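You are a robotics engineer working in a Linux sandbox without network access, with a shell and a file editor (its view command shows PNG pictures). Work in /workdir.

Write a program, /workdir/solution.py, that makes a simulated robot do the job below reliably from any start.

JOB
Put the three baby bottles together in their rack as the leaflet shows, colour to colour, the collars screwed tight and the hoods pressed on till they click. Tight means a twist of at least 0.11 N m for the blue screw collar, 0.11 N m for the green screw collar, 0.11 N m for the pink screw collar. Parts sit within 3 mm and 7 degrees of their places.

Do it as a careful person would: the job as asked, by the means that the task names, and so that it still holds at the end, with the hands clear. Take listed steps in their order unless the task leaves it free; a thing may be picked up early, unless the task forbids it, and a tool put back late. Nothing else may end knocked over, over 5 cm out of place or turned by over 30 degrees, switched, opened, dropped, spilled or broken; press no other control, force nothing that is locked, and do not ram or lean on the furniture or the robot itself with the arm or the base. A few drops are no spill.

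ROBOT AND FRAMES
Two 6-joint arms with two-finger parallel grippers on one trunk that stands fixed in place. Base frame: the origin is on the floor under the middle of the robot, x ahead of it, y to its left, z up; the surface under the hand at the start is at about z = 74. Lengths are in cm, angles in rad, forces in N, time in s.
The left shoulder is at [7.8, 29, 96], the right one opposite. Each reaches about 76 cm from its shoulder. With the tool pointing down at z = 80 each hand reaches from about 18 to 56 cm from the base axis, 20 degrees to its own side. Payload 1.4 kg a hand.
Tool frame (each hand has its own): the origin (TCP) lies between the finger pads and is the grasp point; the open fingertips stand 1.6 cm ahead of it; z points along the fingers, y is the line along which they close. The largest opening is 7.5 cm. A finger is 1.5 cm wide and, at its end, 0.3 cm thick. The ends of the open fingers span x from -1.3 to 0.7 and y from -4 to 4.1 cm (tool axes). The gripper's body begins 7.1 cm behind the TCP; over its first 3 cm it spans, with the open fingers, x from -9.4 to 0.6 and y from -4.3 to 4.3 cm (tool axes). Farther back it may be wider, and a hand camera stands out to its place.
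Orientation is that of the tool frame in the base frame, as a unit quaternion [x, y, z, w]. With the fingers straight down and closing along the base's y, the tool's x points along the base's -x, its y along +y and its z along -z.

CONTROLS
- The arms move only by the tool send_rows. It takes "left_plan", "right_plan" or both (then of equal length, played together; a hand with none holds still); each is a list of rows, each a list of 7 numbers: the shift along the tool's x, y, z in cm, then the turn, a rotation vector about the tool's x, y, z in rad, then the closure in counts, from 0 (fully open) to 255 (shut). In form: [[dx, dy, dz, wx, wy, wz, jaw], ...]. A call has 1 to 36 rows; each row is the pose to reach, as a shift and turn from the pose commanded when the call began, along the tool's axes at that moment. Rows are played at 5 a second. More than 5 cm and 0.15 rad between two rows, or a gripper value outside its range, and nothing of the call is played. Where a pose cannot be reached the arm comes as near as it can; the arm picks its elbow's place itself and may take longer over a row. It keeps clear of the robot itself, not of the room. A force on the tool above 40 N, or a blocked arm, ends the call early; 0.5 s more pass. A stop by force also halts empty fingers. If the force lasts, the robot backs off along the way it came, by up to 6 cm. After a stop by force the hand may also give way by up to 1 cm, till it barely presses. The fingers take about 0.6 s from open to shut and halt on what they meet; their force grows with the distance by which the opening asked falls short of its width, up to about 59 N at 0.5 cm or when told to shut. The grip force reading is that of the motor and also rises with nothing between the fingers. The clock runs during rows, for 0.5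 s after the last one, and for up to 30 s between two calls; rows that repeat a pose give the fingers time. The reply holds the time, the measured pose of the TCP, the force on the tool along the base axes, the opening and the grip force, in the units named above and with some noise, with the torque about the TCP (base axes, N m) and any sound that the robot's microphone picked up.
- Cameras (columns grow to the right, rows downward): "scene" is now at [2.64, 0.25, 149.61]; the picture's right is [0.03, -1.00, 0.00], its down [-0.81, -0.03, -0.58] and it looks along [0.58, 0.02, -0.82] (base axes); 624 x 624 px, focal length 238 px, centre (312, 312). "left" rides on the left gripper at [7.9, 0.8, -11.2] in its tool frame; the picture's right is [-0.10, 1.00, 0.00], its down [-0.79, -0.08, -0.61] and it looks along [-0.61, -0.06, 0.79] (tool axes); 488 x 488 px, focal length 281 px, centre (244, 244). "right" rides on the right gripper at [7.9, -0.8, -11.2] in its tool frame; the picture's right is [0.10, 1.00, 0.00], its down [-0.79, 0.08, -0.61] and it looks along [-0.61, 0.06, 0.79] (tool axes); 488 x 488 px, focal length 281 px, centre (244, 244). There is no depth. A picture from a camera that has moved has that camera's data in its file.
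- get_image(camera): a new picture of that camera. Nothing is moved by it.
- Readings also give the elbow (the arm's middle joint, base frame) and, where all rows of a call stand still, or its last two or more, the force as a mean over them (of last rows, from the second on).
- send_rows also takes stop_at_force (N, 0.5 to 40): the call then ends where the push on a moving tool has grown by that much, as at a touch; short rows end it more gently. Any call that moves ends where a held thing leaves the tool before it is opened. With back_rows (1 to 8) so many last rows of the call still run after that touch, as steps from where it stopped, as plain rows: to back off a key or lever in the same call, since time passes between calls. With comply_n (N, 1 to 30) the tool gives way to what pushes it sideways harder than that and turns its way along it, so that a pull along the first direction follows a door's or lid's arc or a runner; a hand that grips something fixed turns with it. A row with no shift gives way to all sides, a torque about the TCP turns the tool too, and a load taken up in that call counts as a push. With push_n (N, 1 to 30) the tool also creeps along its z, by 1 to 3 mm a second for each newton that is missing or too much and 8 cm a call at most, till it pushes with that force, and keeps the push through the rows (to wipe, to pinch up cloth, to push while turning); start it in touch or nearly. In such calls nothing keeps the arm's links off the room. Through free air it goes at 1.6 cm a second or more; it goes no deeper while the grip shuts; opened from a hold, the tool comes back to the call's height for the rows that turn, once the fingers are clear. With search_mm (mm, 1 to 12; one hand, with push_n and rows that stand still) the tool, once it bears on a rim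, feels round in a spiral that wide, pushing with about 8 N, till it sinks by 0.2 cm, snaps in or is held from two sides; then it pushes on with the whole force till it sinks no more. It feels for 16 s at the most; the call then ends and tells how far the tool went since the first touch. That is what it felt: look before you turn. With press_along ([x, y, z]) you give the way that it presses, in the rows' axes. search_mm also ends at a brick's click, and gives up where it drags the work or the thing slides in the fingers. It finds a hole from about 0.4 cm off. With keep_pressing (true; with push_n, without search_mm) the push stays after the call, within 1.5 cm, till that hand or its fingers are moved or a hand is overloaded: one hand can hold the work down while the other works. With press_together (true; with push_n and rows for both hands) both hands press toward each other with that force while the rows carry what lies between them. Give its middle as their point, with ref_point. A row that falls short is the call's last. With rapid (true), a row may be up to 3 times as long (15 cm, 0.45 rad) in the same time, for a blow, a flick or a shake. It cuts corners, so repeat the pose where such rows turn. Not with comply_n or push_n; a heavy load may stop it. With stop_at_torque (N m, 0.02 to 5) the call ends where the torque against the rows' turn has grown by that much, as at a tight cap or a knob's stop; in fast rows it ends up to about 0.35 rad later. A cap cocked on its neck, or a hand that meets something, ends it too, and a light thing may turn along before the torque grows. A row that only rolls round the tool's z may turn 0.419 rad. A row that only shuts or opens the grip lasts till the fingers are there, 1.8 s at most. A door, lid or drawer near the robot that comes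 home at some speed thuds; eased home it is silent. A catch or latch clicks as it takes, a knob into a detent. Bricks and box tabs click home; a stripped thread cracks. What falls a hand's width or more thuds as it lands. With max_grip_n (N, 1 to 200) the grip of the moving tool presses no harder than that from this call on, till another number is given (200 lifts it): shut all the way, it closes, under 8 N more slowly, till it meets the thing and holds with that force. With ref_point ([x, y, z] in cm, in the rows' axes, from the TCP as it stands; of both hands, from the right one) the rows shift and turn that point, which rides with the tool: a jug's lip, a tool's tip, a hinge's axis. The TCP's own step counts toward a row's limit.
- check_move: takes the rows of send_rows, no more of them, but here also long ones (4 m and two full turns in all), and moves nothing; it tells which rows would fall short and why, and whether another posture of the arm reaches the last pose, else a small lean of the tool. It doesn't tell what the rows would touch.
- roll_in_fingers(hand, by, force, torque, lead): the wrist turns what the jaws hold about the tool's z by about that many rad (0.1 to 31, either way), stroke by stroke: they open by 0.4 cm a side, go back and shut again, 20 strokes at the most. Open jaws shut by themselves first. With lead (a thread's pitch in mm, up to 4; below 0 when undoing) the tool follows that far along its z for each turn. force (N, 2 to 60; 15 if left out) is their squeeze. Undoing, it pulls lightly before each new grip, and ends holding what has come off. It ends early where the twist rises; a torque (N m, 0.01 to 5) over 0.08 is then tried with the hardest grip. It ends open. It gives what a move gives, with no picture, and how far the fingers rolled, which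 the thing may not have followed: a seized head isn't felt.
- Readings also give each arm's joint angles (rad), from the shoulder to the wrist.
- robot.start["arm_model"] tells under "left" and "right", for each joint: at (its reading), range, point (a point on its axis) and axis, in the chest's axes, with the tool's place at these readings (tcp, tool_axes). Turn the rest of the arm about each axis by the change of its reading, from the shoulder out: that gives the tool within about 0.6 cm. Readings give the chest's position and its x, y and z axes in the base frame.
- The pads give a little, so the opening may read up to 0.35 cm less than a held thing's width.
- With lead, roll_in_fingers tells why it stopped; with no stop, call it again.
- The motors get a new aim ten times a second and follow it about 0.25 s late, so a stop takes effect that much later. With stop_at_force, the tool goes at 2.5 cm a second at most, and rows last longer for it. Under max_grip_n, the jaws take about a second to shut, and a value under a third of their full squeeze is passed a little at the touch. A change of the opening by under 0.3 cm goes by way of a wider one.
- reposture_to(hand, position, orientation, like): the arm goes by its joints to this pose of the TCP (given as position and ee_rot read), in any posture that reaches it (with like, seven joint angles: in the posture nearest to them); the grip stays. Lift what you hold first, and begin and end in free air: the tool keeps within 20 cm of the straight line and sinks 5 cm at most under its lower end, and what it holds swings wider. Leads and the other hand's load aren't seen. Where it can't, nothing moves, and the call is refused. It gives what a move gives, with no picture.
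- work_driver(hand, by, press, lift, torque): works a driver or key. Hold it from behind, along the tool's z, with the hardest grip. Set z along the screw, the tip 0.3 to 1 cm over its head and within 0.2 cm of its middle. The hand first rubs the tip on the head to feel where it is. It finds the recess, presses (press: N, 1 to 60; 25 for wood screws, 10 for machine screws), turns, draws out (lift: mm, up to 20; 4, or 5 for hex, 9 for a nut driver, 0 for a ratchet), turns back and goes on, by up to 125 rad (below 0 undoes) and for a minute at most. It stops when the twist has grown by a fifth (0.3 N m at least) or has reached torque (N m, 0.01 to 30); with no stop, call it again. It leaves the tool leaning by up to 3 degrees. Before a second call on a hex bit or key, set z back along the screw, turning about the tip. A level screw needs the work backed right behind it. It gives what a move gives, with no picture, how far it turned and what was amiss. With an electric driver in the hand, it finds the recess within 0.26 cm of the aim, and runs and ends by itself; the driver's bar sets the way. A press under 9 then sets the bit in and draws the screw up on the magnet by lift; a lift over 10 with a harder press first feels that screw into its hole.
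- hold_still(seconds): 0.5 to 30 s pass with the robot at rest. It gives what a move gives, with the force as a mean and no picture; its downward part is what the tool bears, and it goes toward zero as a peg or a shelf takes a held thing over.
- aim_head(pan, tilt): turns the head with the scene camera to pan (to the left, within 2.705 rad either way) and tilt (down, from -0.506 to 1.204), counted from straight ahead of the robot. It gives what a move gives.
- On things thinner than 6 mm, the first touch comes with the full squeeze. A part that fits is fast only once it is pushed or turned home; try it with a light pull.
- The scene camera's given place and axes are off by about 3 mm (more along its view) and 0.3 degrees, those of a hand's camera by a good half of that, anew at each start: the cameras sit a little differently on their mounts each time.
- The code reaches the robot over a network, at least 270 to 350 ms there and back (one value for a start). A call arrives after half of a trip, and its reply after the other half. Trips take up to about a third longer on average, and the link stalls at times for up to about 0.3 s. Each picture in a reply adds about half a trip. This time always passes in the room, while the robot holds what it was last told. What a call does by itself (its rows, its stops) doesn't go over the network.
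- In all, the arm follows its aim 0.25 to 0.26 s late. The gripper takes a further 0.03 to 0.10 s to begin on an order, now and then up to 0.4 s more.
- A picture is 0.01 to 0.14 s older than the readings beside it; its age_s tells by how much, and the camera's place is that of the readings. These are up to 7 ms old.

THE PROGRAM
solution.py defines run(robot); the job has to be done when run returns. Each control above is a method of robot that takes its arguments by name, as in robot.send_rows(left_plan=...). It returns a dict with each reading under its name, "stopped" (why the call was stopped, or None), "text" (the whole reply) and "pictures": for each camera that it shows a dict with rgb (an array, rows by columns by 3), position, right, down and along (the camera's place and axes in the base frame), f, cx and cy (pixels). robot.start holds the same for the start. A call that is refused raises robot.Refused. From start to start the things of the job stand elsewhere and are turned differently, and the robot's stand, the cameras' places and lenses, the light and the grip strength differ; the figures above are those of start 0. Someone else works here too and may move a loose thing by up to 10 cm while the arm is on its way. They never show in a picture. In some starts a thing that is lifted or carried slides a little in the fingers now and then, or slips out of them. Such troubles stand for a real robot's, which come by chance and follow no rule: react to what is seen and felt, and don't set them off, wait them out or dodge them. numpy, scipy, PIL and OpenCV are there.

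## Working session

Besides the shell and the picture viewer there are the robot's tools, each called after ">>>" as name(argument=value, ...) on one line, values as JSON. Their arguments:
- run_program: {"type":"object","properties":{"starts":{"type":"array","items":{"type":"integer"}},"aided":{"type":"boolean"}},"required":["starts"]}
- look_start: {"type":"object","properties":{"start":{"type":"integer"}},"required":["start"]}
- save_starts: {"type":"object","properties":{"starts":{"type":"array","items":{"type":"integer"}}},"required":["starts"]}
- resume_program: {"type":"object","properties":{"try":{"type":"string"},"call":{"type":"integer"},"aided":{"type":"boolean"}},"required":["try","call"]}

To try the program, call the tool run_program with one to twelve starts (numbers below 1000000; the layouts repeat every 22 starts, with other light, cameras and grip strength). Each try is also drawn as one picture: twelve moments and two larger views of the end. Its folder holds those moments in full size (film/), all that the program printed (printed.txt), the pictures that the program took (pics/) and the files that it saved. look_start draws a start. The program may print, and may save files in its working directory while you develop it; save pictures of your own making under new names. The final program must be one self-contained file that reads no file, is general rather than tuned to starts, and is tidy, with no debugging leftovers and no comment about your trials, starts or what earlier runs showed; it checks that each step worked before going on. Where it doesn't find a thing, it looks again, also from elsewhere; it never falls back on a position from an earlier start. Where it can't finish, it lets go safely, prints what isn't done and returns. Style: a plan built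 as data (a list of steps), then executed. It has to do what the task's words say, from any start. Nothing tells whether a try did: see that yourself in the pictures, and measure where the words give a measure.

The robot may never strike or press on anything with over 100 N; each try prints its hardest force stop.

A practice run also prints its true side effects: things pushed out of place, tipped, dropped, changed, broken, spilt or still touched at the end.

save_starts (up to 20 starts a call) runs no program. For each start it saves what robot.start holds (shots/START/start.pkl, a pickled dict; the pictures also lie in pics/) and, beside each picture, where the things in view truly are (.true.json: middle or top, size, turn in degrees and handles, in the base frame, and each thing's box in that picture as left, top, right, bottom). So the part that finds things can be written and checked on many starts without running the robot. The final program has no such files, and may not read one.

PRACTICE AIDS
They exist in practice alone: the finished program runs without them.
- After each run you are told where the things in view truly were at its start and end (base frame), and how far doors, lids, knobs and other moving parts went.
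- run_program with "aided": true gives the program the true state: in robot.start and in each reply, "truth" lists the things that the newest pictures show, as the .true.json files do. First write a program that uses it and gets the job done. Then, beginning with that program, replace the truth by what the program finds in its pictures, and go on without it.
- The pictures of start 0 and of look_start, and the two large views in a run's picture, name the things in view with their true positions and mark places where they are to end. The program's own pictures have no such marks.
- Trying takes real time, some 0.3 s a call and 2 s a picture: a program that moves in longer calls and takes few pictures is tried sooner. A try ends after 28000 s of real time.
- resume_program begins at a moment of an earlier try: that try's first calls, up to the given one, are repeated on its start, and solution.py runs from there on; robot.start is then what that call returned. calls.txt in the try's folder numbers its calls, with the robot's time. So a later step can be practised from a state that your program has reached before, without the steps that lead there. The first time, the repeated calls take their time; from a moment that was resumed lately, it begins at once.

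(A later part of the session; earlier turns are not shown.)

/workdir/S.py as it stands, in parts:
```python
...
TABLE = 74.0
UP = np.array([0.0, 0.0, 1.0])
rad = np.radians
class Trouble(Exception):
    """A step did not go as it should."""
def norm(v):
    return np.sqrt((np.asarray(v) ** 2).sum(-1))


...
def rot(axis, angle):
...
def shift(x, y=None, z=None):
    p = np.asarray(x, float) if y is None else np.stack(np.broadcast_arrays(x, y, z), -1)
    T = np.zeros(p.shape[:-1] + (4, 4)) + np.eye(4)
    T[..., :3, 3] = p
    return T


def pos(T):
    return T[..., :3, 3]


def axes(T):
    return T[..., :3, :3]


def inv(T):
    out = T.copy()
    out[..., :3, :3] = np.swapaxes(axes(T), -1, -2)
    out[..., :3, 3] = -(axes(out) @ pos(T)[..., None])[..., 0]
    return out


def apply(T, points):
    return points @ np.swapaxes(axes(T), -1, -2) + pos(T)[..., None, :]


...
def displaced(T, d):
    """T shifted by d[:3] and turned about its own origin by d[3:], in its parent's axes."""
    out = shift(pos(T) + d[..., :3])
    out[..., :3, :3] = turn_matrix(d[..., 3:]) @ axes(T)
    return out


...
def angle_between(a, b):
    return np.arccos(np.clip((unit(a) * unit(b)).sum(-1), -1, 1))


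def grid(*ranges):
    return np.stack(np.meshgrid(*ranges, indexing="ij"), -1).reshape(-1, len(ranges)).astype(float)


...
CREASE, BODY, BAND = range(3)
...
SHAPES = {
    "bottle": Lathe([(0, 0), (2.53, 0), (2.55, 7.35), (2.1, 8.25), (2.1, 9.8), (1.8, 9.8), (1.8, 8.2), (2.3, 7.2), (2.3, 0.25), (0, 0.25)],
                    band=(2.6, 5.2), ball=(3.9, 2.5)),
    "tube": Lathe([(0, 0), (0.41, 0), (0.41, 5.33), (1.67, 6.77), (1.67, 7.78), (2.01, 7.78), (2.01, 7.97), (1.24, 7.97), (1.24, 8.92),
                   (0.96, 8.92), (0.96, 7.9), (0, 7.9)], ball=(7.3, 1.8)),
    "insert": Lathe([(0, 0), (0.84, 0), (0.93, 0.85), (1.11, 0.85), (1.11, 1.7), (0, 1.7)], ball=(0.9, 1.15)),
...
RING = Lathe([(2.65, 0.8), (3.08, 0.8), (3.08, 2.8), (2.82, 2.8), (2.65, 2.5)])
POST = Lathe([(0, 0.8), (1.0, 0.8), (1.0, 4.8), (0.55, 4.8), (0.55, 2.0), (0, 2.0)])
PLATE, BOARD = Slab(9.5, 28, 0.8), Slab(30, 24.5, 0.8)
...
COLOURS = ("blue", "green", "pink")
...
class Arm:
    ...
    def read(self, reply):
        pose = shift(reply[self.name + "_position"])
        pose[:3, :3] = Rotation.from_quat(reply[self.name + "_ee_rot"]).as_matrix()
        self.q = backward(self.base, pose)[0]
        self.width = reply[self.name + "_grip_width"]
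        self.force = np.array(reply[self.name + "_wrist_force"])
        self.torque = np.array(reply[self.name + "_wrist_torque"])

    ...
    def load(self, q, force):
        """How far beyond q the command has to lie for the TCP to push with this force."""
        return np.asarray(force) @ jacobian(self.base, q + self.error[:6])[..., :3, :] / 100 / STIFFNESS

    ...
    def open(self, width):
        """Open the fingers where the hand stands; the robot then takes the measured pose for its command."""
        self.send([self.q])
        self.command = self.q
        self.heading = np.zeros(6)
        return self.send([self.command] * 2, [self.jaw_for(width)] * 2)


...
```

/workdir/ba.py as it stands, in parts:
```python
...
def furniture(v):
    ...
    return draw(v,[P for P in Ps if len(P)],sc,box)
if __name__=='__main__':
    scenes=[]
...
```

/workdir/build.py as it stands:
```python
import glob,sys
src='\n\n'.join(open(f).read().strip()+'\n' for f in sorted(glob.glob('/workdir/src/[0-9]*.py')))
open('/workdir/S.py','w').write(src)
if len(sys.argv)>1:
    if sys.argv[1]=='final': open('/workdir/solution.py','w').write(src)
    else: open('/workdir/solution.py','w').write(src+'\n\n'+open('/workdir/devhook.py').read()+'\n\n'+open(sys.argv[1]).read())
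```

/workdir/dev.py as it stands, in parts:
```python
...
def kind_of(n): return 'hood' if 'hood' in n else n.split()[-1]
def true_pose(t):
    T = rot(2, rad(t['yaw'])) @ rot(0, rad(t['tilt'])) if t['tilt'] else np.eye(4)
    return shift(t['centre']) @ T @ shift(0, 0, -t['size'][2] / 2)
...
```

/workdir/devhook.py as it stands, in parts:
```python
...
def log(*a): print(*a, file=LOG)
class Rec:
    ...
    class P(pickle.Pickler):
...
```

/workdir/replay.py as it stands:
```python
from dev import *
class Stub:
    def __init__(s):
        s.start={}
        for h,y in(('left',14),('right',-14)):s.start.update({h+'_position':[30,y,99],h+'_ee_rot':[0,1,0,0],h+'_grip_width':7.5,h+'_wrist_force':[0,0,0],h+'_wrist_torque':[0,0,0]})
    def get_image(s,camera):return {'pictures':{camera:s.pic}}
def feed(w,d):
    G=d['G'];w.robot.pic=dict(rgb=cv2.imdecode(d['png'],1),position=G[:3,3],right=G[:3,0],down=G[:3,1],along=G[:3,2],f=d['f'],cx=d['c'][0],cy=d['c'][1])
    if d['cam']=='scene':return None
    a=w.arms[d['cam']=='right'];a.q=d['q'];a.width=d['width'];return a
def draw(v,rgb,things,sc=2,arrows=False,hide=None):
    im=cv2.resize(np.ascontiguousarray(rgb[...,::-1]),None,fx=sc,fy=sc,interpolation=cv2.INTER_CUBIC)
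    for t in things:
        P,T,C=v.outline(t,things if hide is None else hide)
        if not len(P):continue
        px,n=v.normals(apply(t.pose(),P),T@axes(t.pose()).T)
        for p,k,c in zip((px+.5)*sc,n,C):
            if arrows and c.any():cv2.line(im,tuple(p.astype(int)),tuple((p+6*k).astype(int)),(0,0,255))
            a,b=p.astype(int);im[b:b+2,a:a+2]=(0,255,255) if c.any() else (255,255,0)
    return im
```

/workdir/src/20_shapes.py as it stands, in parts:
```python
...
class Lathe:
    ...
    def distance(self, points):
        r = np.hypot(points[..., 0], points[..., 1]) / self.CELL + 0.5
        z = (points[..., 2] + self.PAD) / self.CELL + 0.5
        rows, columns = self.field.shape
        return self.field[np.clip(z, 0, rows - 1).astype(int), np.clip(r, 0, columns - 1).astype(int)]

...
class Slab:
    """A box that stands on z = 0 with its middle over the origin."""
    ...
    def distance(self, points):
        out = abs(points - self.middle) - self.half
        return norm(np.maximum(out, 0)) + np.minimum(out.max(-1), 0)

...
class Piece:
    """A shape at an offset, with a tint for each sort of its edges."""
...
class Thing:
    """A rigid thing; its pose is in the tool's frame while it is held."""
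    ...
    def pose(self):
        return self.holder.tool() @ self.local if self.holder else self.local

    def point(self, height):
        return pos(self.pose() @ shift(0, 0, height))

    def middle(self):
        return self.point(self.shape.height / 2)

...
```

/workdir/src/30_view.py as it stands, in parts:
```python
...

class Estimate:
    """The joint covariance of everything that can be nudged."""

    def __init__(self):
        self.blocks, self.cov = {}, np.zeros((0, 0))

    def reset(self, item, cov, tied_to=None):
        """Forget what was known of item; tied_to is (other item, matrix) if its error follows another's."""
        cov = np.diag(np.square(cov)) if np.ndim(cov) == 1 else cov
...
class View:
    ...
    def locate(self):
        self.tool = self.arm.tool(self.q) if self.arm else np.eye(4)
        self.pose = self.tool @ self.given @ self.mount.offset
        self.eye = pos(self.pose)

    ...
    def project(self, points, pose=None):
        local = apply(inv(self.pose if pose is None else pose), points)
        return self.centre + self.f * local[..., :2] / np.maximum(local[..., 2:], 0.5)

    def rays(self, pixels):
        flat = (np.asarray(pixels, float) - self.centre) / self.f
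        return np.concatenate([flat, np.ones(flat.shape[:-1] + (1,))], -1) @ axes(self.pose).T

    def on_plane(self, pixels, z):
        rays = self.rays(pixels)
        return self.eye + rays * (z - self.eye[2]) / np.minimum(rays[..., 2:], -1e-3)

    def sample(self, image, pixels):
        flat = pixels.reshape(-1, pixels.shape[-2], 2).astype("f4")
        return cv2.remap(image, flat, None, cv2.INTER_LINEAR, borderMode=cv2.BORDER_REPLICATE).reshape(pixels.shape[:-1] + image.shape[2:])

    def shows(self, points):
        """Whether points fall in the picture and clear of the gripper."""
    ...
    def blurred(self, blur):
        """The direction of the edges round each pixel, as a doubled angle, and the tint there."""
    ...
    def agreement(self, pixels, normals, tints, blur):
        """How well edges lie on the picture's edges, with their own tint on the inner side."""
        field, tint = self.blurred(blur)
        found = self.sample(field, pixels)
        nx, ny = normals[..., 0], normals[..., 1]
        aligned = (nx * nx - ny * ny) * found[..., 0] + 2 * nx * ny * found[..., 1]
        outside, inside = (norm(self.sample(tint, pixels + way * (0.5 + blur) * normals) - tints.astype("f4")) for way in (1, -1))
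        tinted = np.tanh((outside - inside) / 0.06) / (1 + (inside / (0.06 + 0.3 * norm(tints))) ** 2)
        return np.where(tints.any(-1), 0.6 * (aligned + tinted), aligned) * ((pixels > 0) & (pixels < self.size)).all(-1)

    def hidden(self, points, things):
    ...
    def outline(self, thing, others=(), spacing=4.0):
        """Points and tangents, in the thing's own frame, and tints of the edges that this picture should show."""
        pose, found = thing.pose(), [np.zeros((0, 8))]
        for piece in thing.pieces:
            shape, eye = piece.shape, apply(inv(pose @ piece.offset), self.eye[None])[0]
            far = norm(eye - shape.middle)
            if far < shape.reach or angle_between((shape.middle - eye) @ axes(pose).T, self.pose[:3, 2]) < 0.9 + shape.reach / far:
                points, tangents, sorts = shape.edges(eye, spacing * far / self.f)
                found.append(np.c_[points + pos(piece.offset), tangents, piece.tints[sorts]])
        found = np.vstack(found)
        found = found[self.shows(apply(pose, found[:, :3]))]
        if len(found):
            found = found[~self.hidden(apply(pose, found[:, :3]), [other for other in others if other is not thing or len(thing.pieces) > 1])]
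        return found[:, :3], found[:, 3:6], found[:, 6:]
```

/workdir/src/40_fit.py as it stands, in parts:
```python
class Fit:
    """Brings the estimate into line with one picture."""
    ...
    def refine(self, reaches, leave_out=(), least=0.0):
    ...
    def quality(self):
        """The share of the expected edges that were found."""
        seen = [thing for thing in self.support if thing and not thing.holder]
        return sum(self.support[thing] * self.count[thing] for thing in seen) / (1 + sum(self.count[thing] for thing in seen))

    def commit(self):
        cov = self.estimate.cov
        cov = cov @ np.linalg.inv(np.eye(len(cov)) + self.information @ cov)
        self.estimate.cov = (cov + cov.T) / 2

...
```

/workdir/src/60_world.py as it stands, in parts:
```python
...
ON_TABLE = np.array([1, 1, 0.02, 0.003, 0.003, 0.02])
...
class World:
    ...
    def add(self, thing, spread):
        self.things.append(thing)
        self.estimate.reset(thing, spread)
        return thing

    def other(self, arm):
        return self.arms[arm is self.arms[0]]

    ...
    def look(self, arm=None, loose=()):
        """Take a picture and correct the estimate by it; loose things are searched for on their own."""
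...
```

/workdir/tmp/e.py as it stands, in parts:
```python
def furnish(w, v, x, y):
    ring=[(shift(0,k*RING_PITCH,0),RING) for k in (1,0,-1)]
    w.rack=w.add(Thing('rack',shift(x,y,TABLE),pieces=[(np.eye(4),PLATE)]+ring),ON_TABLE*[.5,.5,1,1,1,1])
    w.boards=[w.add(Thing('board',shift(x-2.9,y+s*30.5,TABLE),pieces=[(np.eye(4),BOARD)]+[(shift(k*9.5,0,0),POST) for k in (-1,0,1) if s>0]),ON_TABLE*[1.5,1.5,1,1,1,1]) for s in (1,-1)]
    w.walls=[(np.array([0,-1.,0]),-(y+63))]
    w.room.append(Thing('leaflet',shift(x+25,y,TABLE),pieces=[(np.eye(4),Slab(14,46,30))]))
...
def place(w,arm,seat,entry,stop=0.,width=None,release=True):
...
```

View /workdir/tmp/m.png

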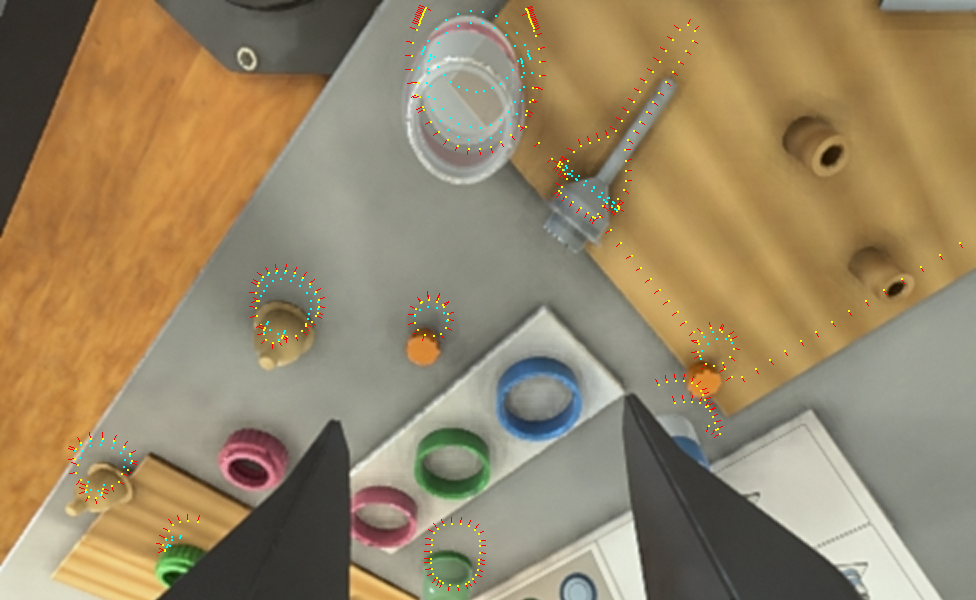

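```bash
cd /workdir; python3 - <<'E'
s=open('src/30_view.py').read()
s=s.replace('''        if len(found):
            found = found[~self.hidden(apply(pose, found[:, :3]), [other for other in others if other is not thing or len(thing.pieces) > 1])]
        return''','''        found = found[~self.hidden(apply(pose, found[:, :3]), [other for other in others if other is not thing or len(thing.pieces) > 1])]
        cells = np.round(self.project(apply(pose, found[:, :3])) / (0.6 * spacing)) @ [1, 1000]
        found = found[np.sort(np.unique(cells, return_index=True)[1])]
        return''')
s=s.replace('''    def rays(self, pixels):
        flat = (np.asarray(pixels, float) - self.centre) / self.f
        return np.concatenate([flat, np.ones(flat.shape[:-1] + (1,))], -1) @ axes(self.pose).T

    def on_plane(self, pixels, z):
        rays = self.rays(pixels)
        return self.eye + rays * (z - self.eye[2]) / np.minimum(rays[..., 2:], -1e-3)
''','''    def scale(self, points):
        """Pixels to the centimetre at these points."""
        return self.f / norm(points - self.eye)

    def blur_for(self, point, length):
        return BLURS[abs(np.log(np.array(BLURS) / (length * self.scale(point)))).argmin()]
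''')
s=s.replace('class Estimate:','BLURS = (5, 2.5, 1.3, 0.7)\n\n\nclass Estimate:').replace('---\n\n\nBLURS','---\n\nBLURS')
open('src/30_view.py','w').write(s)
E
cat > src/45_find.py <<'E'
# ---------------------------------------------------------------------------
# Finding the furniture and the loose parts in pictures.
# ---------------------------------------------------------------------------

RING_PITCH, POST_PITCH = 9.3, 9.5

# The ways in which a part can rest: the tilt of its axis (degrees) and how unlikely that is.
STANCES = {
    "bottle": [(0, 0), (90, 0.02), (180, 0.05)],
    "tube": [(78.5, 0), (180, 0.05)],
    "insert": [(0, 0), (180, 0.01), (85, 0.04)],
    "teat": [(0, 0), (106, 0.04)],
    "collar": [(0, 0), (180, 0.04), (90, 0.04)],
    "hood": [(0, 0), (180, 0.04), (90, 0.05)],
}


def find_flat(view, thing, around, span):
    """Put a piece of furniture where, within span of a point, the picture shows it best."""
    thing.local = shift(around)
    for blur, step, turn in ((2.5, 1.0, 0.1), (1.3, 0.4, 0.03), (0.7, 0.15, 0.01)):
        points, tangents, tints = view.outline(thing, spacing=3)
        normals = view.normals(apply(thing.local, points), tangents @ axes(thing.local).T)[1]
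        steps = np.arange(-span, span + 1e-6, step)
        poses = displaced(thing.local, grid(steps, steps, [0], [0], [0], [-turn, 0, turn]))
        scores = np.concatenate([view.agreement(view.project(apply(part, points)), normals, tints, blur).mean(1)
                                 for part in np.array_split(poses, 1 + len(poses) // 400)])
        thing.local, span = poses[scores.argmax()], 2 * step
    return scores.max()


def floor_under(points, furniture):
    """The height of the table, or of the board or plate on it, under each point."""
    floor = np.full(points.shape[:-1], TABLE)
    for thing in furniture:
        inside = (abs(apply(inv(thing.local), points)[..., :2]) < thing.shape.half[:2]).all(-1)
        floor[inside] = TABLE + thing.shape.height
    return floor


def rested(shape, poses, furniture):
    """The poses, raised or lowered till the shape just touches the floor."""
    points = apply(poses, np.vstack([shape.rims, shape.skin]))
    return shift(0, 0, (floor_under(points, furniture) - points[..., 2]).max(-1)) @ poses


def stance_poses(kind, headings):
    """Every resting attitude of a part, with its ball at the origin, and how unlikely each is."""
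    rows = np.array([(heading, rad(tilt), odds) for tilt, odds in STANCES[kind]
                     for heading in np.linspace(0, 2 * np.pi, headings if 0 < tilt < 180 else 1, endpoint=False)])
    return rot(2, rows[:, 0]) @ rot(1, rows[:, 1]) @ shift(0, 0, -SHAPES[kind].ball[0]), rows[:, 2]


class Finder:
    """Looks for loose parts in a few pictures; known things hide what lies behind them."""

    def __init__(self, views, furniture, known, spots):
        self.views, self.furniture, self.known = views, furniture, list(known)
        self.spots = spots + UP * (floor_under(spots, furniture) - spots[:, 2])[:, None]
        self.random = np.random.default_rng(0)

    def blobs(self, thing, height):
        """How much a ball of the thing's tint seems to float at this height over each spot."""
        centres, tint = self.spots + height * UP, thing.pieces[0].tints[BAND if thing.shape.band else BODY]
        turns = np.linspace(0, 2 * np.pi, 12, endpoint=False)
        normals = np.stack([np.cos(turns), np.sin(turns)], 1)
        total, weights = np.zeros(len(centres)), np.full(len(centres), 2.0)
        for view in self.views:
            shown = np.flatnonzero(view.shows(centres))
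            if len(shown):
                scale = view.scale(centres[shown])
                pixels = view.project(centres[shown])[:, None] + (thing.shape.ball[1] * scale)[:, None, None] * normals
                blur = view.blur_for(centres[shown[len(shown) // 2]], 0.2 * thing.shape.ball[1])
                total[shown] += np.minimum(scale, 8) * view.agreement(pixels, normals, tint, blur).mean(1)
                weights[shown] += np.minimum(scale, 8)
        return total / weights

    def witnesses(self, point):
        """The pictures that show a point best."""
        around = point + grid([-2, 2], [-2, 2], [0])
        worth = [(view.shows(around) & ~view.hidden(around, self.known)).mean() ** 2 * min(view.scale(point), 10) for view in self.views]
        return [self.views[k] for k in np.argsort(worth)[::-1][:3] if worth[k] > 0.2 * max(worth)]

    def scores(self, thing, poses, views, length, slide=0):
        """The mean agreement of the thing's edges at each of some poses close to its own."""
        total, count = np.zeros(len(poses)), 12.0
        for view in views:
            points, tangents, tints = view.outline(thing, self.known, 3.0 if length < 0.3 else 4.5)
            if len(points):
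                normals = view.normals(apply(thing.local, points), tangents @ axes(thing.local).T)[1]
                slides = grid(*[np.arange(-slide, slide + 1)] * 2) * 0.08 * view.scale(thing.middle())
                pixels = view.project(apply(poses, points)) + slides[:, None, None]
                weights = np.where(tints.any(1), 1, 0.5)
                total += (view.agreement(pixels, normals, tints, view.blur_for(thing.middle(), length)) @ weights).max(0)
                count += weights.sum()
        return total / count

    def polish(self, thing, views):
        """Shift and tilt a thing on the floor till it fits best; it prefers to lie low."""
        centre = shift(0, 0, thing.shape.ball[0])
        for size, length in ((1, 0.35), (0.6, 0.35), (0.5, 0.18), (0.25, 0.18)):
            moves = self.random.normal(size=(90, 6)) * size * [0.4, 0.4, 0, 0.12, 0.12, 0.1] * np.minimum(np.arange(90), 1)[:, None]
            moves[::2, 3:5] = 0
            poses = rested(thing.shape, displaced(thing.local @ centre, moves) @ inv(centre), self.furniture)
            thing.local = poses[(self.scores(thing, poses, views, length) - 0.12 * pos(poses @ centre)[:, 2]).argmax()]
        return self.scores(thing, thing.local[None], views, 0.15, slide=3)[0]

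    def candidates(self, kind, colour, count):
        """Up to count places where such a part may be, each as (score, thing)."""
        probe, found = Thing(kind, np.eye(4), colour), []
        attitudes, odds = stance_poses(kind, 24 if kind in ("tube", "bottle") else 12)
        heights = np.round(-apply(attitudes, probe.shape.rims)[..., 2].min(1) * 2) / 2
        maps = {height: self.blobs(probe, height) for height in set(heights)}
        best = np.max(list(maps.values()), 0)
        for thing in self.known:
            best[thing.distance(self.spots + UP) < 0.9] = 0
        while len(found) < count and best.max() > max(0.06, 0.3 * max([seed for seed, *_ in found], default=0)):
            seed, near = best.max(), np.flatnonzero(norm((self.spots - self.spots[best.argmax()])[:, :2]) < 3)
            best[near] = 0
            views, trials = self.witnesses(self.spots[near].mean(0) + 2 * UP), []
            for attitude, height, penalty in zip(attitudes, heights, odds):
                thing = Thing(kind, rested(probe.shape, shift(self.spots[near[maps[height][near].argmax()]]) @ attitude, self.furniture), colour)
                poses = shift(grid(*[np.arange(-2, 3) * 0.45] * 2, [0])) @ thing.local
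                scores = self.scores(thing, poses, views, 0.35)
                thing.local = poses[scores.argmax()]
                trials.append((scores.max() - penalty, penalty, thing))
            trials = sorted(trials, key=lambda trial: -trial[0])[:3]
            found.append(max([(seed, self.polish(thing, views) - penalty, thing) for score, penalty, thing in trials if score >= trials[0][0] - 0.08],
                             key=lambda trial: trial[1]))
        return [(score, thing) for _, score, thing in found]

    def find(self, wanted, least=0.25):
        """Things for as many of the wanted (kind, colour) as can be seen, no two in one place."""
        wanted, found = list(wanted), []
        for kinds in (("bottle", "collar", "hood", "insert"), ("teat", "tube")):
            trials = [trial for sort in dict.fromkeys(wanted) if sort[0] in kinds for trial in self.candidates(*sort, 2 * wanted.count(sort) + 1)]
            for score, thing in sorted(trials, key=lambda trial: -trial[0]):
                points = apply(thing.local, thing.shape.skin)
                apart = all(other.distance(points).min() > -0.45 and norm(other.middle() - thing.middle()) > 2 for other in found)
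                if score > least and (thing.kind, thing.colour) in wanted and apart:
                    wanted.remove((thing.kind, thing.colour))
                    found.append(thing)
                    self.known.append(thing)
                thing.score = score
            self.trials = getattr(self, "trials", []) + trials
        return found
E
python3 - <<'E'
s=open('/workdir/src/60_world.py').read()
s=s.replace('''    def other(self, arm):''','''    def furnish(self, view):
        """Find the rack and the two boards, and fence off the leaflet and the side wall."""
        rings = [Piece(RING, (0, (1 - k) * RING_PITCH, 0), colour) for k, colour in enumerate(COLOURS)]
        rack = Thing("rack", np.eye(4), pieces=[Piece(PLATE)] + rings)
        if find_flat(view, rack, [48, 0, TABLE], 26) < 0.2:
            raise Trouble("the rack is not to be seen")
        self.rack = self.add(rack, 0.3 * ON_TABLE)
        self.furniture = [rack]
        for side in (1, -1):
            posts = [Piece(POST, (k * POST_PITCH, 0, 0)) for k in (-1, 0, 1) if side > 0]
            board = Thing("board", np.eye(4), pieces=[Piece(BOARD, body="board")] + posts)
            if find_flat(view, board, pos(rack.local) + [0, 30 * side, 0], 10) > 0.2:
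                self.furniture.append(self.add(board, 0.3 * ON_TABLE))
        fit = Fit(view, self.things, self.estimate)
        fit.refine((2, 2))
        fit.commit()
        self.walls = [(np.array([0, -1.0, 0]), -rack.local[1, 3] - 63)]
        self.room.append(Thing("leaflet", shift(25, 0, 0) @ rack.local, pieces=[Piece(Slab(14, 46, 30))]))

    def other(self, arm):''')
open('/workdir/src/60_world.py','w').write(s)
E
cat > tmp/det.py <<'E'
from replay import *
import time
ALL=[(k,c) for k in('bottle','collar','hood') for c in COLOURS]+[(k,None) for k in('tube','insert','teat')]*3
def do(s,show=False):
    D,T=pickle.load(open(f'data/survey{s}.pkl','rb'));w=World(Stub());t0=time.time()
    feed(w,D[0]);views=[w.view()];w.furnish(views[0]);rgbs=[w.robot.pic['rgb']];qs=[]
    for d in D[1:]:
        f=w.look(feed(w,d));views.append(f.view);rgbs.append(w.robot.pic['rgb']);qs.append(f.quality())
    views[0].locate();t1=time.time();c=pos(w.rack.local)
    spots=c+grid(np.arange(-23,33,.6),np.arange(-62,62,.6),[0]);spots=spots[w.room[1].distance(spots+UP)>0]
    F=Finder(views,w.furniture,w.things,spots);found=F.find(ALL);t2=time.time()
    msg=[];err=[]
    for t in T:
        k=kind_of(t['name']);P=true_pose(t);cand=[x for x in found if x.kind==k and (not x.colour or x.colour in t['name'])]
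        x=min(cand,key=lambda x:norm(x.middle()-t['centre']),default=None)
        if x is None:msg.append(f"MISS {t['name']}{t['centre']}");continue
        e=norm(x.middle()-t['centre']);a=np.degrees(angle_between(x.local[:3,2],P[:3,2]));err.append((e,a))
        if e>1 or a>14:msg.append(f"{x}{np.round(t['centre']).astype(int)} e{e:.1f} a{a:.0f} t{t['tilt']} s{x.score:.2f}")
    rej=max([(sc,str(x)) for sc,x in F.trials if x not in found and all(norm(x.middle()-y.middle())>4 for y in found)],default=(0,''))
    lo=min((x.score,str(x)) for x in found)
    print(s,f'{t1-t0:.0f}+{t2-t1:.0f}s q{np.min(qs):.2f} n{len(found)} e{np.median(err,0).round(1)} lo {lo[0]:.2f} {lo[1]} rej {rej[0]:.2f} {rej[1]} b',*[(pos(b.local)-c)[:2].round(1) for b in w.furniture[1:]],'|',*msg,flush=True)
    if show:
        ims=[draw(v,r,w.things+found,1) for v,r in zip(views[1:],rgbs[1:])];ims=[im[:330] for im in ims]
        sc=cv2.resize(draw(views[0],rgbs[0],w.things+found,3)[600:1260,460:1436],(976,660))
        cv2.imwrite('tmp/m.png',np.vstack([np.hstack([sc,np.vstack(ims[:2])]),np.hstack(ims[2:5]),np.hstack(ims[5:8])]))
    return w,found,F
if __name__=='__main__':
    for s in sys.argv[1:]:do(int(s),len(sys.argv)==2)
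E
python3 build.py; (python3 tmp/det.py $(seq 0 2 21) > tmp/a.txt 2>&1 & python3 tmp/det.py $(seq 1 2 21) > tmp/b.txt 2>&1; wait); cat tmp/a.txt tmp/b.txt
```

```text
0 2+12s q0.58 n17 e[0.4 0. ] lo 0.30 tube rej 0.59 pink collar b [-4.6 29.7] [ -2.7 -30.7] | tube[36 37 76] e6.9 a44 t79 s0.61 MISS pink baby bottle[37.7, -3.5, 78.9]
2 2+12s q0.61 n17 e[0.2 0. ] lo 0.26 pink bottle rej 0.60 pink collar b [-3.1 32.7] [ -2.9 -30.7] | blue bottle[34 28 80] e62.0 a0 t0 s0.30 tube[40  9 75] e27.3 a32 t78 s0.51 MISS green baby bottle[44.1, 22.9, 79.7] pink bottle[55 36 80] e81.7 a0 t0 s0.26
4 2+12s q0.56 n16 e[0.4 0. ] lo 0.57 tube rej 0.59 pink collar b [-2.9 30.6] [ -4.4 -29.1] | MISS green baby bottle[29.1, 40.4, 79.7] MISS pink baby bottle[66.2, 42.9, 78.9]
6 2+12s q0.80 n17 e[0.4 0.4] lo 0.26 pink bottle rej 0.59 pink collar b [-2.8 30.6] [ -3.  -30.6] | MISS blue baby bottle[28.9, -0.3, 78.9] tube[22 25 76] e0.2 a168 t84 s0.40 pink bottle[32 35 80] e46.5 a4 t0 s0.26 insert[37 42 75] e0.5 a165 t0 s0.51
8 2+11s q0.70 n17 e[0.2 0. ] lo 0.51 teat rej 0.60 blue collar b [-4.  31.6] [ -2.9 -30.7] | MISS pink baby bottle[47.9, 31.8, 79.7] green collar[ 32 -18  76] e0.3 a16 t12 s0.75 green hood[40 -9 77] e0.2 a25 t13 s0.79
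10 2+12s q0.71 n18 e[0.3 0. ] lo 0.26 pink bottle rej 0.56 pink collar b [-2.9 30.6] [ -2.8 -30.7] | green bottle[50 20 80] e31.4 a0 t0 s0.30 pink bottle[29 32 80] e80.9 a0 t0 s0.26 tube[28 10 75] e0.3 a45 t78 s0.62
12 2+12s q0.76 n18 e[0.3 0.9] lo 0.43 green bottle rej 0.57 green collar b [-2.7 30.7] [ -2.1 -29.8] | blue bottle[71 21 76] e0.6 a176 t90 s0.45 teat[ 33 -58  77] e0.2 a28 t15 s0.65
14 2+11s q0.72 n18 e[0.7 0. ] lo 0.26 green bottle rej 0.59 green collar b [-2.8 30.7] [ -3.  -30.7] | green bottle[62 48 79] e95.4 a2 t0 s0.26 pink bottle[34  4 79] e38.4 a0 t0 s0.26 blue collar[ 29 -52  76] e1.0 a11 t10 s0.78
16 2+11s q0.60 n15 e[0.4 1.7] lo 0.46 teat rej 0.56 pink collar b [-2.3 30.1] [ -2.7 -31.1] | MISS blue baby bottle[34.1, 36.4, 79.7] MISS green baby bottle[56.6, 41.8, 79.7] insert[24 26 75] e0.3 a163 t0 s0.62 MISS pink baby bottle[36.2, 10.6, 78.9] green hood[ 28 -34  77] e0.4 a16 t17 s0.72
18 2+11s q0.73 n17 e[0.3 0. ] lo 0.32 blue bottle rej 0.60 pink collar b [-3.  30.5] [ -2.8 -30.7] | blue bottle[46 30 80] e67.6 a0 t0 s0.32 green bottle[59 29 80] e63.0 a17 t0 s0.38 MISS pink baby bottle[53.7, 57.4, 78.9] teat[ 36 -42  77] e0.1 a14 t12 s0.64 green collar[ 32 -28  76] e0.3 a22 t13 s0.86
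20 2+11s q0.63 n17 e[0.5 0. ] lo 0.50 pink bottle rej 0.60 blue collar b [-2.9 30.4] [ -2.9 -30.7] | teat[ 32 -41  77] e0.6 a15 t14 s0.60 MISS green baby bottle[42.0, 24.6, 79.7] pink bottle[71 39 76] e0.7 a180 t90 s0.50
1 2+11s q0.79 n16 e[0.2 0. ] lo 0.27 tube rej 0.57 green collar b [-3.  30.6] [ -2.8 -30.7] | blue bottle[35 38 79] e88.8 a0 t0 s0.29 tube[64 31 75] e44.2 a30 t78 s0.62 MISS green baby bottle[50.1, 22.6, 79.7] MISS pink baby bottle[37.7, 6.6, 79.7] tube[46 31 76] e36.6 a83 t84 s0.62
3 2+12s q0.55 n17 e[0.6 1.3] lo 0.36 teat rej 0.57 green collar b [-2.8 30.4] [ -2.9 -30.6] | teat[ 27 -31  77] e23.9 a17 t16 s0.77 MISS pink baby bottle[29.2, 12.0, 79.7]
5 2+12s q0.72 n16 e[0.8 1.8] lo 0.36 tube rej 0.60 green collar b [-2.9 30.7] [ -2.7 -30.7] | blue bottle[78 26 79] e1.2 a0 t0 s0.62 tube[66 38 75] e28.0 a121 t78 s0.69 MISS green baby bottle[59.9, 45.5, 78.9] MISS pink baby bottle[47.5, 49.3, 78.9] teat[ 32 -37  77] e0.6 a28 t13 s0.64 blue hood[ 53 -52  77] e1.1 a20 t12 s0.83 green hood[ 74 -54  76] e1.2 a0 t0 s0.92
7 2+12s q0.61 n17 e[0.4 0.5] lo 0.27 blue bottle rej 0.61 green collar b [-3.  30.7] [ -2.8 -30.7] | blue bottle[47 35 80] e80.6 a0 t0 s0.27 green bottle[72 36 76] e1.0 a179 t90 s0.48 MISS pink baby bottle[52.4, 18.0, 79.7]
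9 2+11s q0.60 n18 e[0.4 0. ] lo 0.25 pink bottle rej 0.53 blue collar b [-3.3 29.6] [ -2.2 -30. ] | blue bottle[77 18 79] e1.0 a0 t0 s0.50 green bottle[58  2 80] e36.8 a6 t0 s0.33 pink bottle[34 -6 79] e26.2 a1 t0 s0.25
11 2+12s q0.69 n16 e[0.6 0.5] lo 0.61 teat rej 0.59 green collar b [-2.7 30.6] [ -2.7 -29.1] | blue bottle[67 19 76] e0.2 a180 t90 s0.61 MISS green baby bottle[58.1, -3.4, 78.9] MISS pink baby bottle[50.8, 10.5, 79.7]
13 2+11s q0.63 n18 e[0.8 1.2] lo 0.27 pink bottle rej 0.59 green collar b [-2.9 30.5] [ -2.8 -30.5] | teat[ 64 -28  77] e0.7 a31 t20 s0.71 pink bottle[40  7 79] e38.5 a9 t0 s0.27
15 2+12s q0.76 n17 e[0.6 1. ] lo 0.25 pink bottle rej 0.58 green collar b [-3.1 30.7] [ -2.8 -30.7] | green bottle[72 28 76] e0.8 a180 t90 s0.61 tube[34  0 75] e26.1 a74 t78 s0.58 pink bottle[58 40 79] e71.3 a1 t0 s0.25 tube[53 24 76] e0.6 a26 t78 s0.65
17 2+11s q0.56 n17 e[0.5 0. ] lo 0.34 green bottle rej 0.57 pink collar b [-4.3 29.6] [ -2.7 -29.7] | MISS blue baby bottle[28.5, 26.9, 79.7] green bottle[70 49 79] e96.9 a13 t0 s0.34 pink bottle[33 41 76] e1.0 a179 t90 s0.61
19 2+11s q0.71 n17 e[0.4 0. ] lo 0.26 blue bottle rej 0.55 pink collar b [-2.8 30.6] [ -2.8 -30.4] | blue bottle[40 12 79] e52.5 a4 t0 s0.26 MISS green baby bottle[54.4, 43.6, 79.7]
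21 2+11s q0.75 n16 e[0.5 0. ] lo 0.50 blue bottle rej 0.58 blue collar b [-3.  30.3] [ -3.4 -30.3] | MISS green baby bottle[33.8, 15.8, 79.7] MISS pink baby bottle[36.5, 47.2, 78.9]
```

```bash
cd /workdir; python3 - <<'E'
s=open('src/45_find.py').read()
a=s.index('    def blobs(');b=s.index('    def witnesses(')
s=s[:a]+'''    def blobs(self, thing, height):
        """How much a ball of the thing's tint seems to float at this height over each spot."""
        centres, tint = self.spots + height * UP, thing.pieces[0].tints[BAND if thing.shape.band else BODY]
        radius, turn = grid([0.45, 0.8, 1.4], np.linspace(0, 2 * np.pi, 10, endpoint=False)).T
        pattern = thing.shape.ball[1] * radius[:, None] * np.stack([np.cos(turn + radius), np.sin(turn + radius)], 1)
        total, weights = np.zeros(len(centres)), np.full(len(centres), 2.0)
        for view in self.views:
            shown = np.flatnonzero(view.shows(centres))
            if len(shown):
                scale = view.scale(centres[shown])
                like = likeness(norm(view.blurred(2.5)[1] - tint.astype("f4")), tint).astype("f4")
                found = view.sample(like, view.project(centres[shown])[:, None] + scale[:, None, None] * pattern)
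                total[shown] += np.minimum(scale, 8) * (found[:, radius < 1].mean(1) - found[:, radius > 1].mean(1))
                weights[shown] += np.minimum(scale, 8)
        return total / weights

'''+s[b:]
s=s.replace('''        for thing in self.known:
            best[thing.distance(self.spots + UP) < 0.9] = 0
''','''        for thing in self.known:
            for piece in thing.pieces:
                if isinstance(piece.shape, Lathe):
                    centre = pos(thing.pose() @ piece.offset @ shift(0, 0, piece.shape.ball[0] if piece.shape.ball else 0))
                    best[norm((self.spots - centre)[:, :2]) < piece.shape.radius + 0.6] = 0
''')
s=s.replace("best.max() > max(0.06, 0.3 *","best.max() > max(0.04, 0.2 *")
s=s.replace('''(("bottle", "collar", "hood", "insert"), ("teat", "tube"))''','''(("collar", "hood", "insert"), ("bottle", "teat"), ("tube",))''')
open('src/45_find.py','w').write(s)
s=open('src/30_view.py').read()
s=s.replace("/ 0.06) / (1 + (inside / (0.06 + 0.3 * norm(tints))) ** 2)","/ 0.06) * likeness(inside, tints)")
s=s.replace('class Estimate:','''def likeness(distance, tint):
    return 1 / (1 + (distance / (0.06 + 0.3 * norm(tint))) ** 2)


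class Estimate:''').replace("0.7)\n\n\ndef likeness","0.7)\n\n\ndef likeness")
open('src/30_view.py','w').write(s)
s=open('tmp/det.py').read()
s=s.replace("a=np.degrees(angle_between(x.local[:3,2],P[:3,2]))","a=abs(np.degrees(angle_between(x.local[:3,2],UP))-t['tilt'])").replace("if e>1 or a>14","if e>1.2 or a>9")
open('tmp/det.py','w').write(s)
E
cat > tmp/detall.sh <<'E'
python3 build.py; (python3 tmp/det.py $(seq 0 2 21) > tmp/a.txt 2>&1 & python3 tmp/det.py $(seq 1 2 21) > tmp/b.txt 2>&1; wait); cat tmp/a.txt tmp/b.txt
E
sed -i "s/ b',\*\[(pos(b.local)-c)\[:2\].round(1) for b in w.furniture\[1:\]\],/',/" tmp/det.py; bash tmp/detall.sh; python3 tmp/det.py 7
```

```text
0 2+11s q0.58 n18 e[0.4 0. ] lo 0.49 pink bottle rej 0.29 insert | insert[54 26 76] e0.5 a72 t0 s0.53
2 2+12s q0.61 n17 e[0.3 0. ] lo 0.26 blue bottle rej 0.61 pink collar | blue bottle[34 28 80] e61.7 a8 t0 s0.26 tube[40  9 75] e27.3 a1 t78 s0.51
4 2+11s q0.56 n17 e[0.4 0. ] lo 0.57 tube rej 0.54 pink collar | MISS green baby bottle[29.1, 40.4, 79.7] insert[38 50 75] e0.2 a13 t0 s0.70
6 2+11s q0.80 n18 e[0.4 0.5] lo 0.41 tube rej 0.27 blue bottle | insert[37 42 75] e0.5 a174 t0 s0.52
8 2+12s q0.70 n18 e[0.2 0.3] lo 0.51 teat rej 0.64 blue collar |
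10 2+11s q0.71 n17 e[0.3 0.3] lo 0.52 green bottle rej 0.55 pink collar | teat[ 28 -33  77] e20.3 a0 t0 s0.79
12 2+11s q0.76 n18 e[0.3 0. ] lo 0.36 blue bottle rej 0.57 green collar |
14 2+11s q0.72 n18 e[0.6 0.3] lo 0.47 tube rej 0.55 pink collar |
16 2+11s q0.60 n17 e[0.3 0.5] lo 0.54 tube rej 0.42 pink collar | insert[24 26 75] e0.4 a169 t0 s0.60 teat[ 36 -37  77] e21.6 a0 t0 s0.70 green hood[ 28 -34  77] e0.4 a13 t17 s0.72
18 2+12s q0.73 n18 e[0.3 0. ] lo 0.46 pink bottle rej 0.59 green collar | teat[ 36 -42  77] e0.5 a12 t12 s0.61
20 2+12s q0.63 n18 e[0.5 0.4] lo 0.34 tube rej 0.61 blue collar | tube[35 22 76] e6.3 a0 t84 s0.34
1 2+12s q0.79 n17 e[0.2 0. ] lo 0.27 tube rej 0.43 blue hood | MISS blue baby bottle[35.0, 38.1, 78.9]
3 2+11s q0.55 n18 e[0.7 0.2] lo 0.26 teat rej 0.63 green collar | teat[ 27 -31  77] e24.0 a16 t16 s0.80 teat[ 51 -39  77] e38.4 a0 t0 s0.80
5 2+11s q0.72 n18 e[0.8 1.6] lo 0.30 tube rej 0.57 pink collar | tube[66 38 75] e18.2 a2 t78 s0.30 teat[ 33 -52  77] e0.9 a10 t14 s0.59 teat[ 32 -37  77] e0.8 a11 t13 s0.41
7 2+12s q0.61 n18 e[0.5 0. ] lo 0.48 green bottle rej 0.59 pink collar |
9 2+11s q0.60 n18 e[0.4 0. ] lo 0.50 green bottle rej 0.55 green collar |
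11 2+11s q0.69 n18 e[0.5 0.5] lo 0.34 teat rej 0.37 pink hood | teat[ 36 -44  77] e9.5 a3 t0 s0.65 insert[29 35 75] e0.6 a179 t180 s0.74
13 2+11s q0.63 n18 e[0.7 0.3] lo 0.55 tube rej 0.34 blue bottle |
15 2+11s q0.76 n18 e[0.6 0. ] lo 0.53 pink bottle rej 0.55 pink collar |
17 2+11s q0.56 n18 e[0.5 0. ] lo 0.28 blue bottle rej 0.55 green collar | blue bottle[28 27 80] e83.8 a10 t0 s0.28
19 2+11s q0.71 n18 e[0.4 0. ] lo 0.44 pink bottle rej 0.56 pink collar |
21 2+11s q0.75 n18 e[0.6 0.5] lo 0.26 teat rej 0.53 pink collar | teat[ 42 -33  77] e22.8 a0 t0 s0.83
7 2+11s q0.61 n18 e[0.5 0. ] lo 0.48 green bottle rej 0.59 pink collar |
```

View /workdir/tmp/m.png

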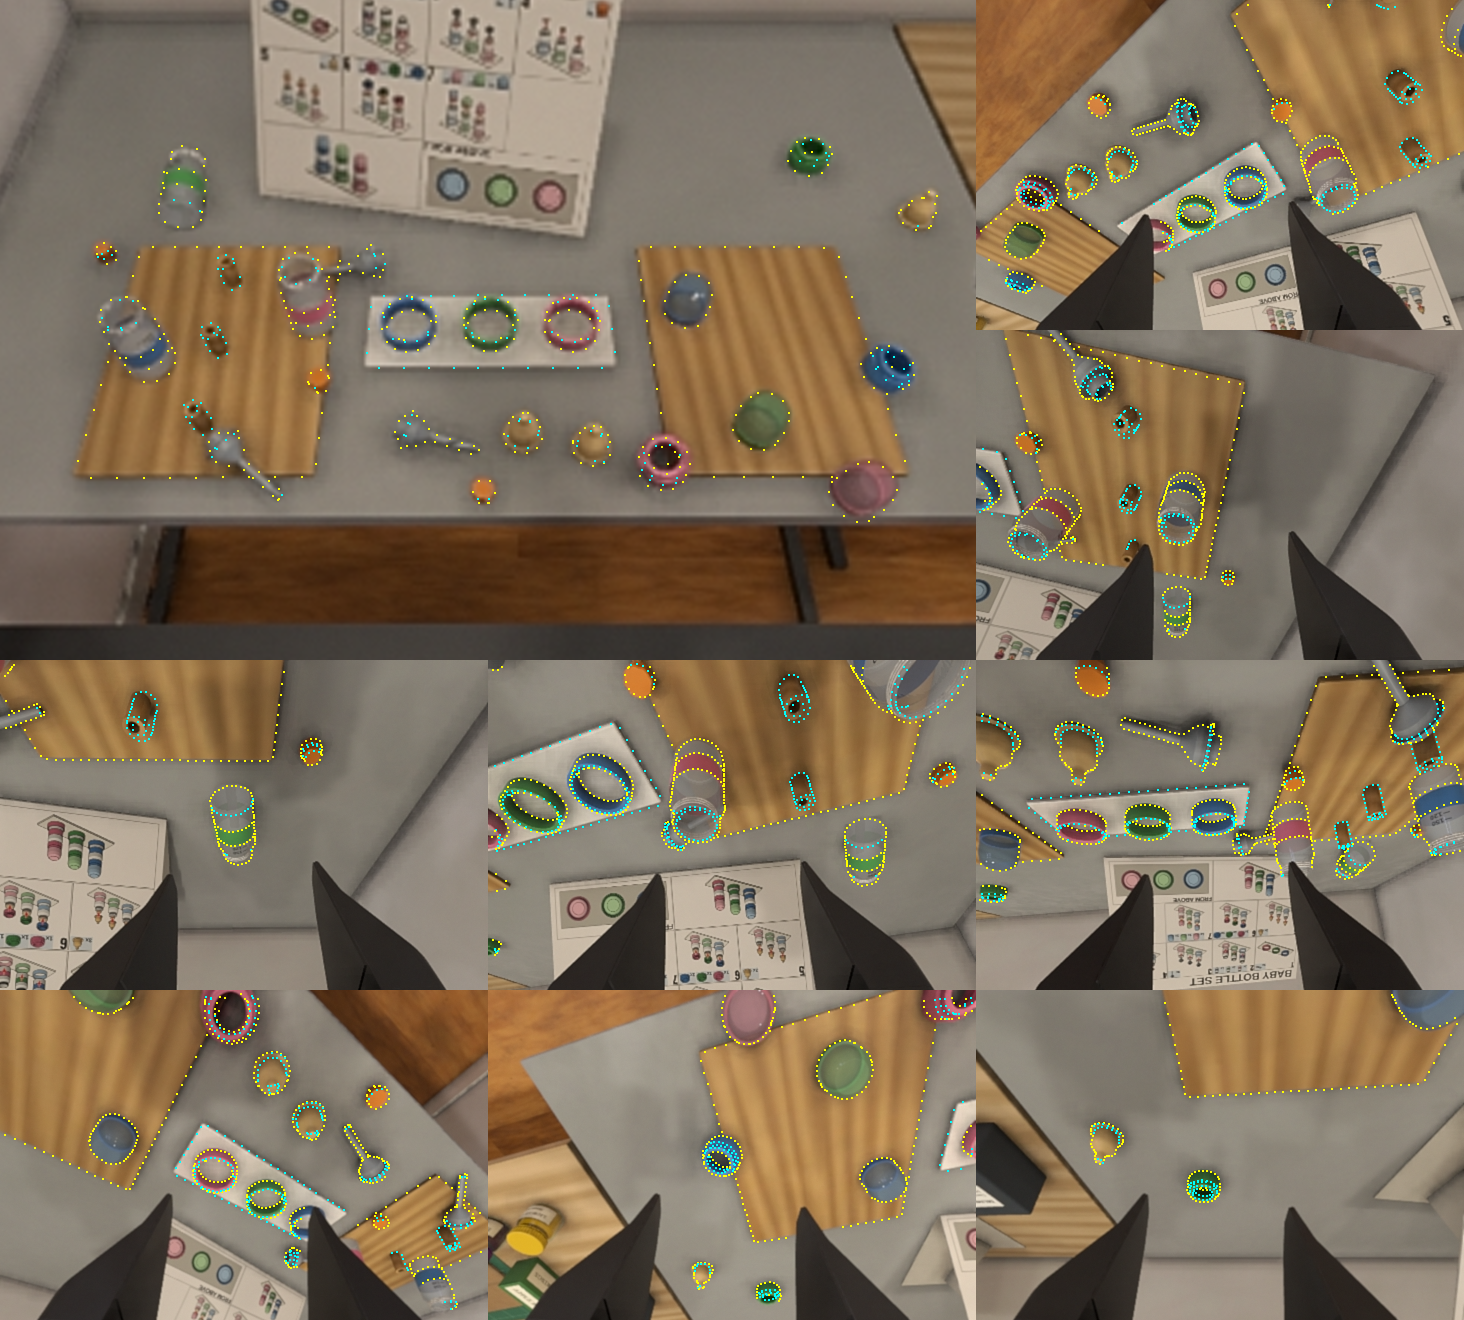

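```bash
cd /workdir; cat > tmp/seed.py <<'E'
from replay import *
def prep(s):
    D,T=pickle.load(open(f'data/survey{s}.pkl','rb'));w=World(Stub())
    feed(w,D[0]);views=[w.view()];w.furnish(views[0])
    for d in D[1:]:views.append(w.look(feed(w,d)).view)
    views[0].locate();c=pos(w.rack.local)
    spots=c+grid(np.arange(-23,33,.6),np.arange(-62,62,.6),[0]);spots=spots[w.room[1].distance(spots+UP)>0]
    return w,Finder(views,w.furniture,w.things,spots),T
if __name__=='__main__':
  for s,k,col,at in((1,'bottle','blue',(35,38.1)),(4,'bottle','green',(29,40.4)),(17,'bottle','blue',(28.5,26.9)),(10,'teat',None,(28,-33)),(3,'teat',None,(50.6,-39.3)),(3,'teat',None,(27,-30.8)),(21,'teat',None,(41.5,-33.4)),(2,'tube',None,(40.3,9)),(5,'tube',None,(65.5,38)),(20,'tube',None,(35,22.3))):
    w,F,T=prep(s);p=Thing(k,np.eye(4),col);m=F.blobs(p,p.shape.ball[0] if k!='tube' else 2);near=norm(F.spots[:,:2]-at)<(3.5 if k=='tube' else 1.5)
    t=min(T,key=lambda t:norm(np.array(t['centre'][:2])-at));x=Thing(k,true_pose(t),col);vs=F.witnesses(x.middle())
    b=m.copy();tops=[]
    for i in range(8):tops.append(b.max());b[norm(F.spots-F.spots[b.argmax()])<3]=0
    print(s,k,'seed',m[near].max().round(2),'tops',np.array(tops),'true score',F.scores(x,x.local[None],vs,.15,3),[F.views.index(v) for v in vs],F.polish(x,vs).round(2))
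E
python3 tmp/seed.py
```

```text
1 bottle seed 0.11 tops [0.33 0.19 0.17 0.17 0.15 0.15 0.11 0.11] true score [0.32] [2, 0] 0.48
4 bottle seed 0.07 tops [0.2  0.19 0.17 0.15 0.15 0.14 0.14 0.07] true score [0.59] [2, 0] 0.59
17 bottle seed 0.04 tops [0.35 0.2  0.19 0.16 0.09 0.09 0.08 0.08] true score [0.47] [2, 0] 0.61
10 teat seed 0.15 tops [0.56 0.53 0.26 0.22 0.21 0.2  0.19 0.19] true score [0.59] [7, 10, 0] 0.6
3 teat seed 0.13 tops [0.54 0.28 0.23 0.22 0.2  0.19 0.19 0.19] true score [0.5] [9, 6, 10] 0.58
3 teat seed 0.15 tops [0.54 0.28 0.23 0.22 0.2  0.19 0.19 0.19] true score [0.24] [10, 1, 0] 0.48
21 teat seed 0.14 tops [0.51 0.38 0.29 0.22 0.21 0.21 0.2  0.19] true score [0.6] [9, 6, 7] 0.63
2 tube seed 0.15 tops [0.45 0.34 0.27 0.26 0.22 0.2  0.2  0.2 ] true score [0.55] [5, 10, 1] 0.58
5 tube seed 0.19 tops [0.43 0.34 0.27 0.25 0.23 0.22 0.22 0.21] true score [0.36] [3, 4, 2] 0.51
20 tube seed 0.25 tops [0.38 0.3  0.28 0.27 0.25 0.24 0.24 0.22] true score [0.5] [5, 6, 0] 0.65
```

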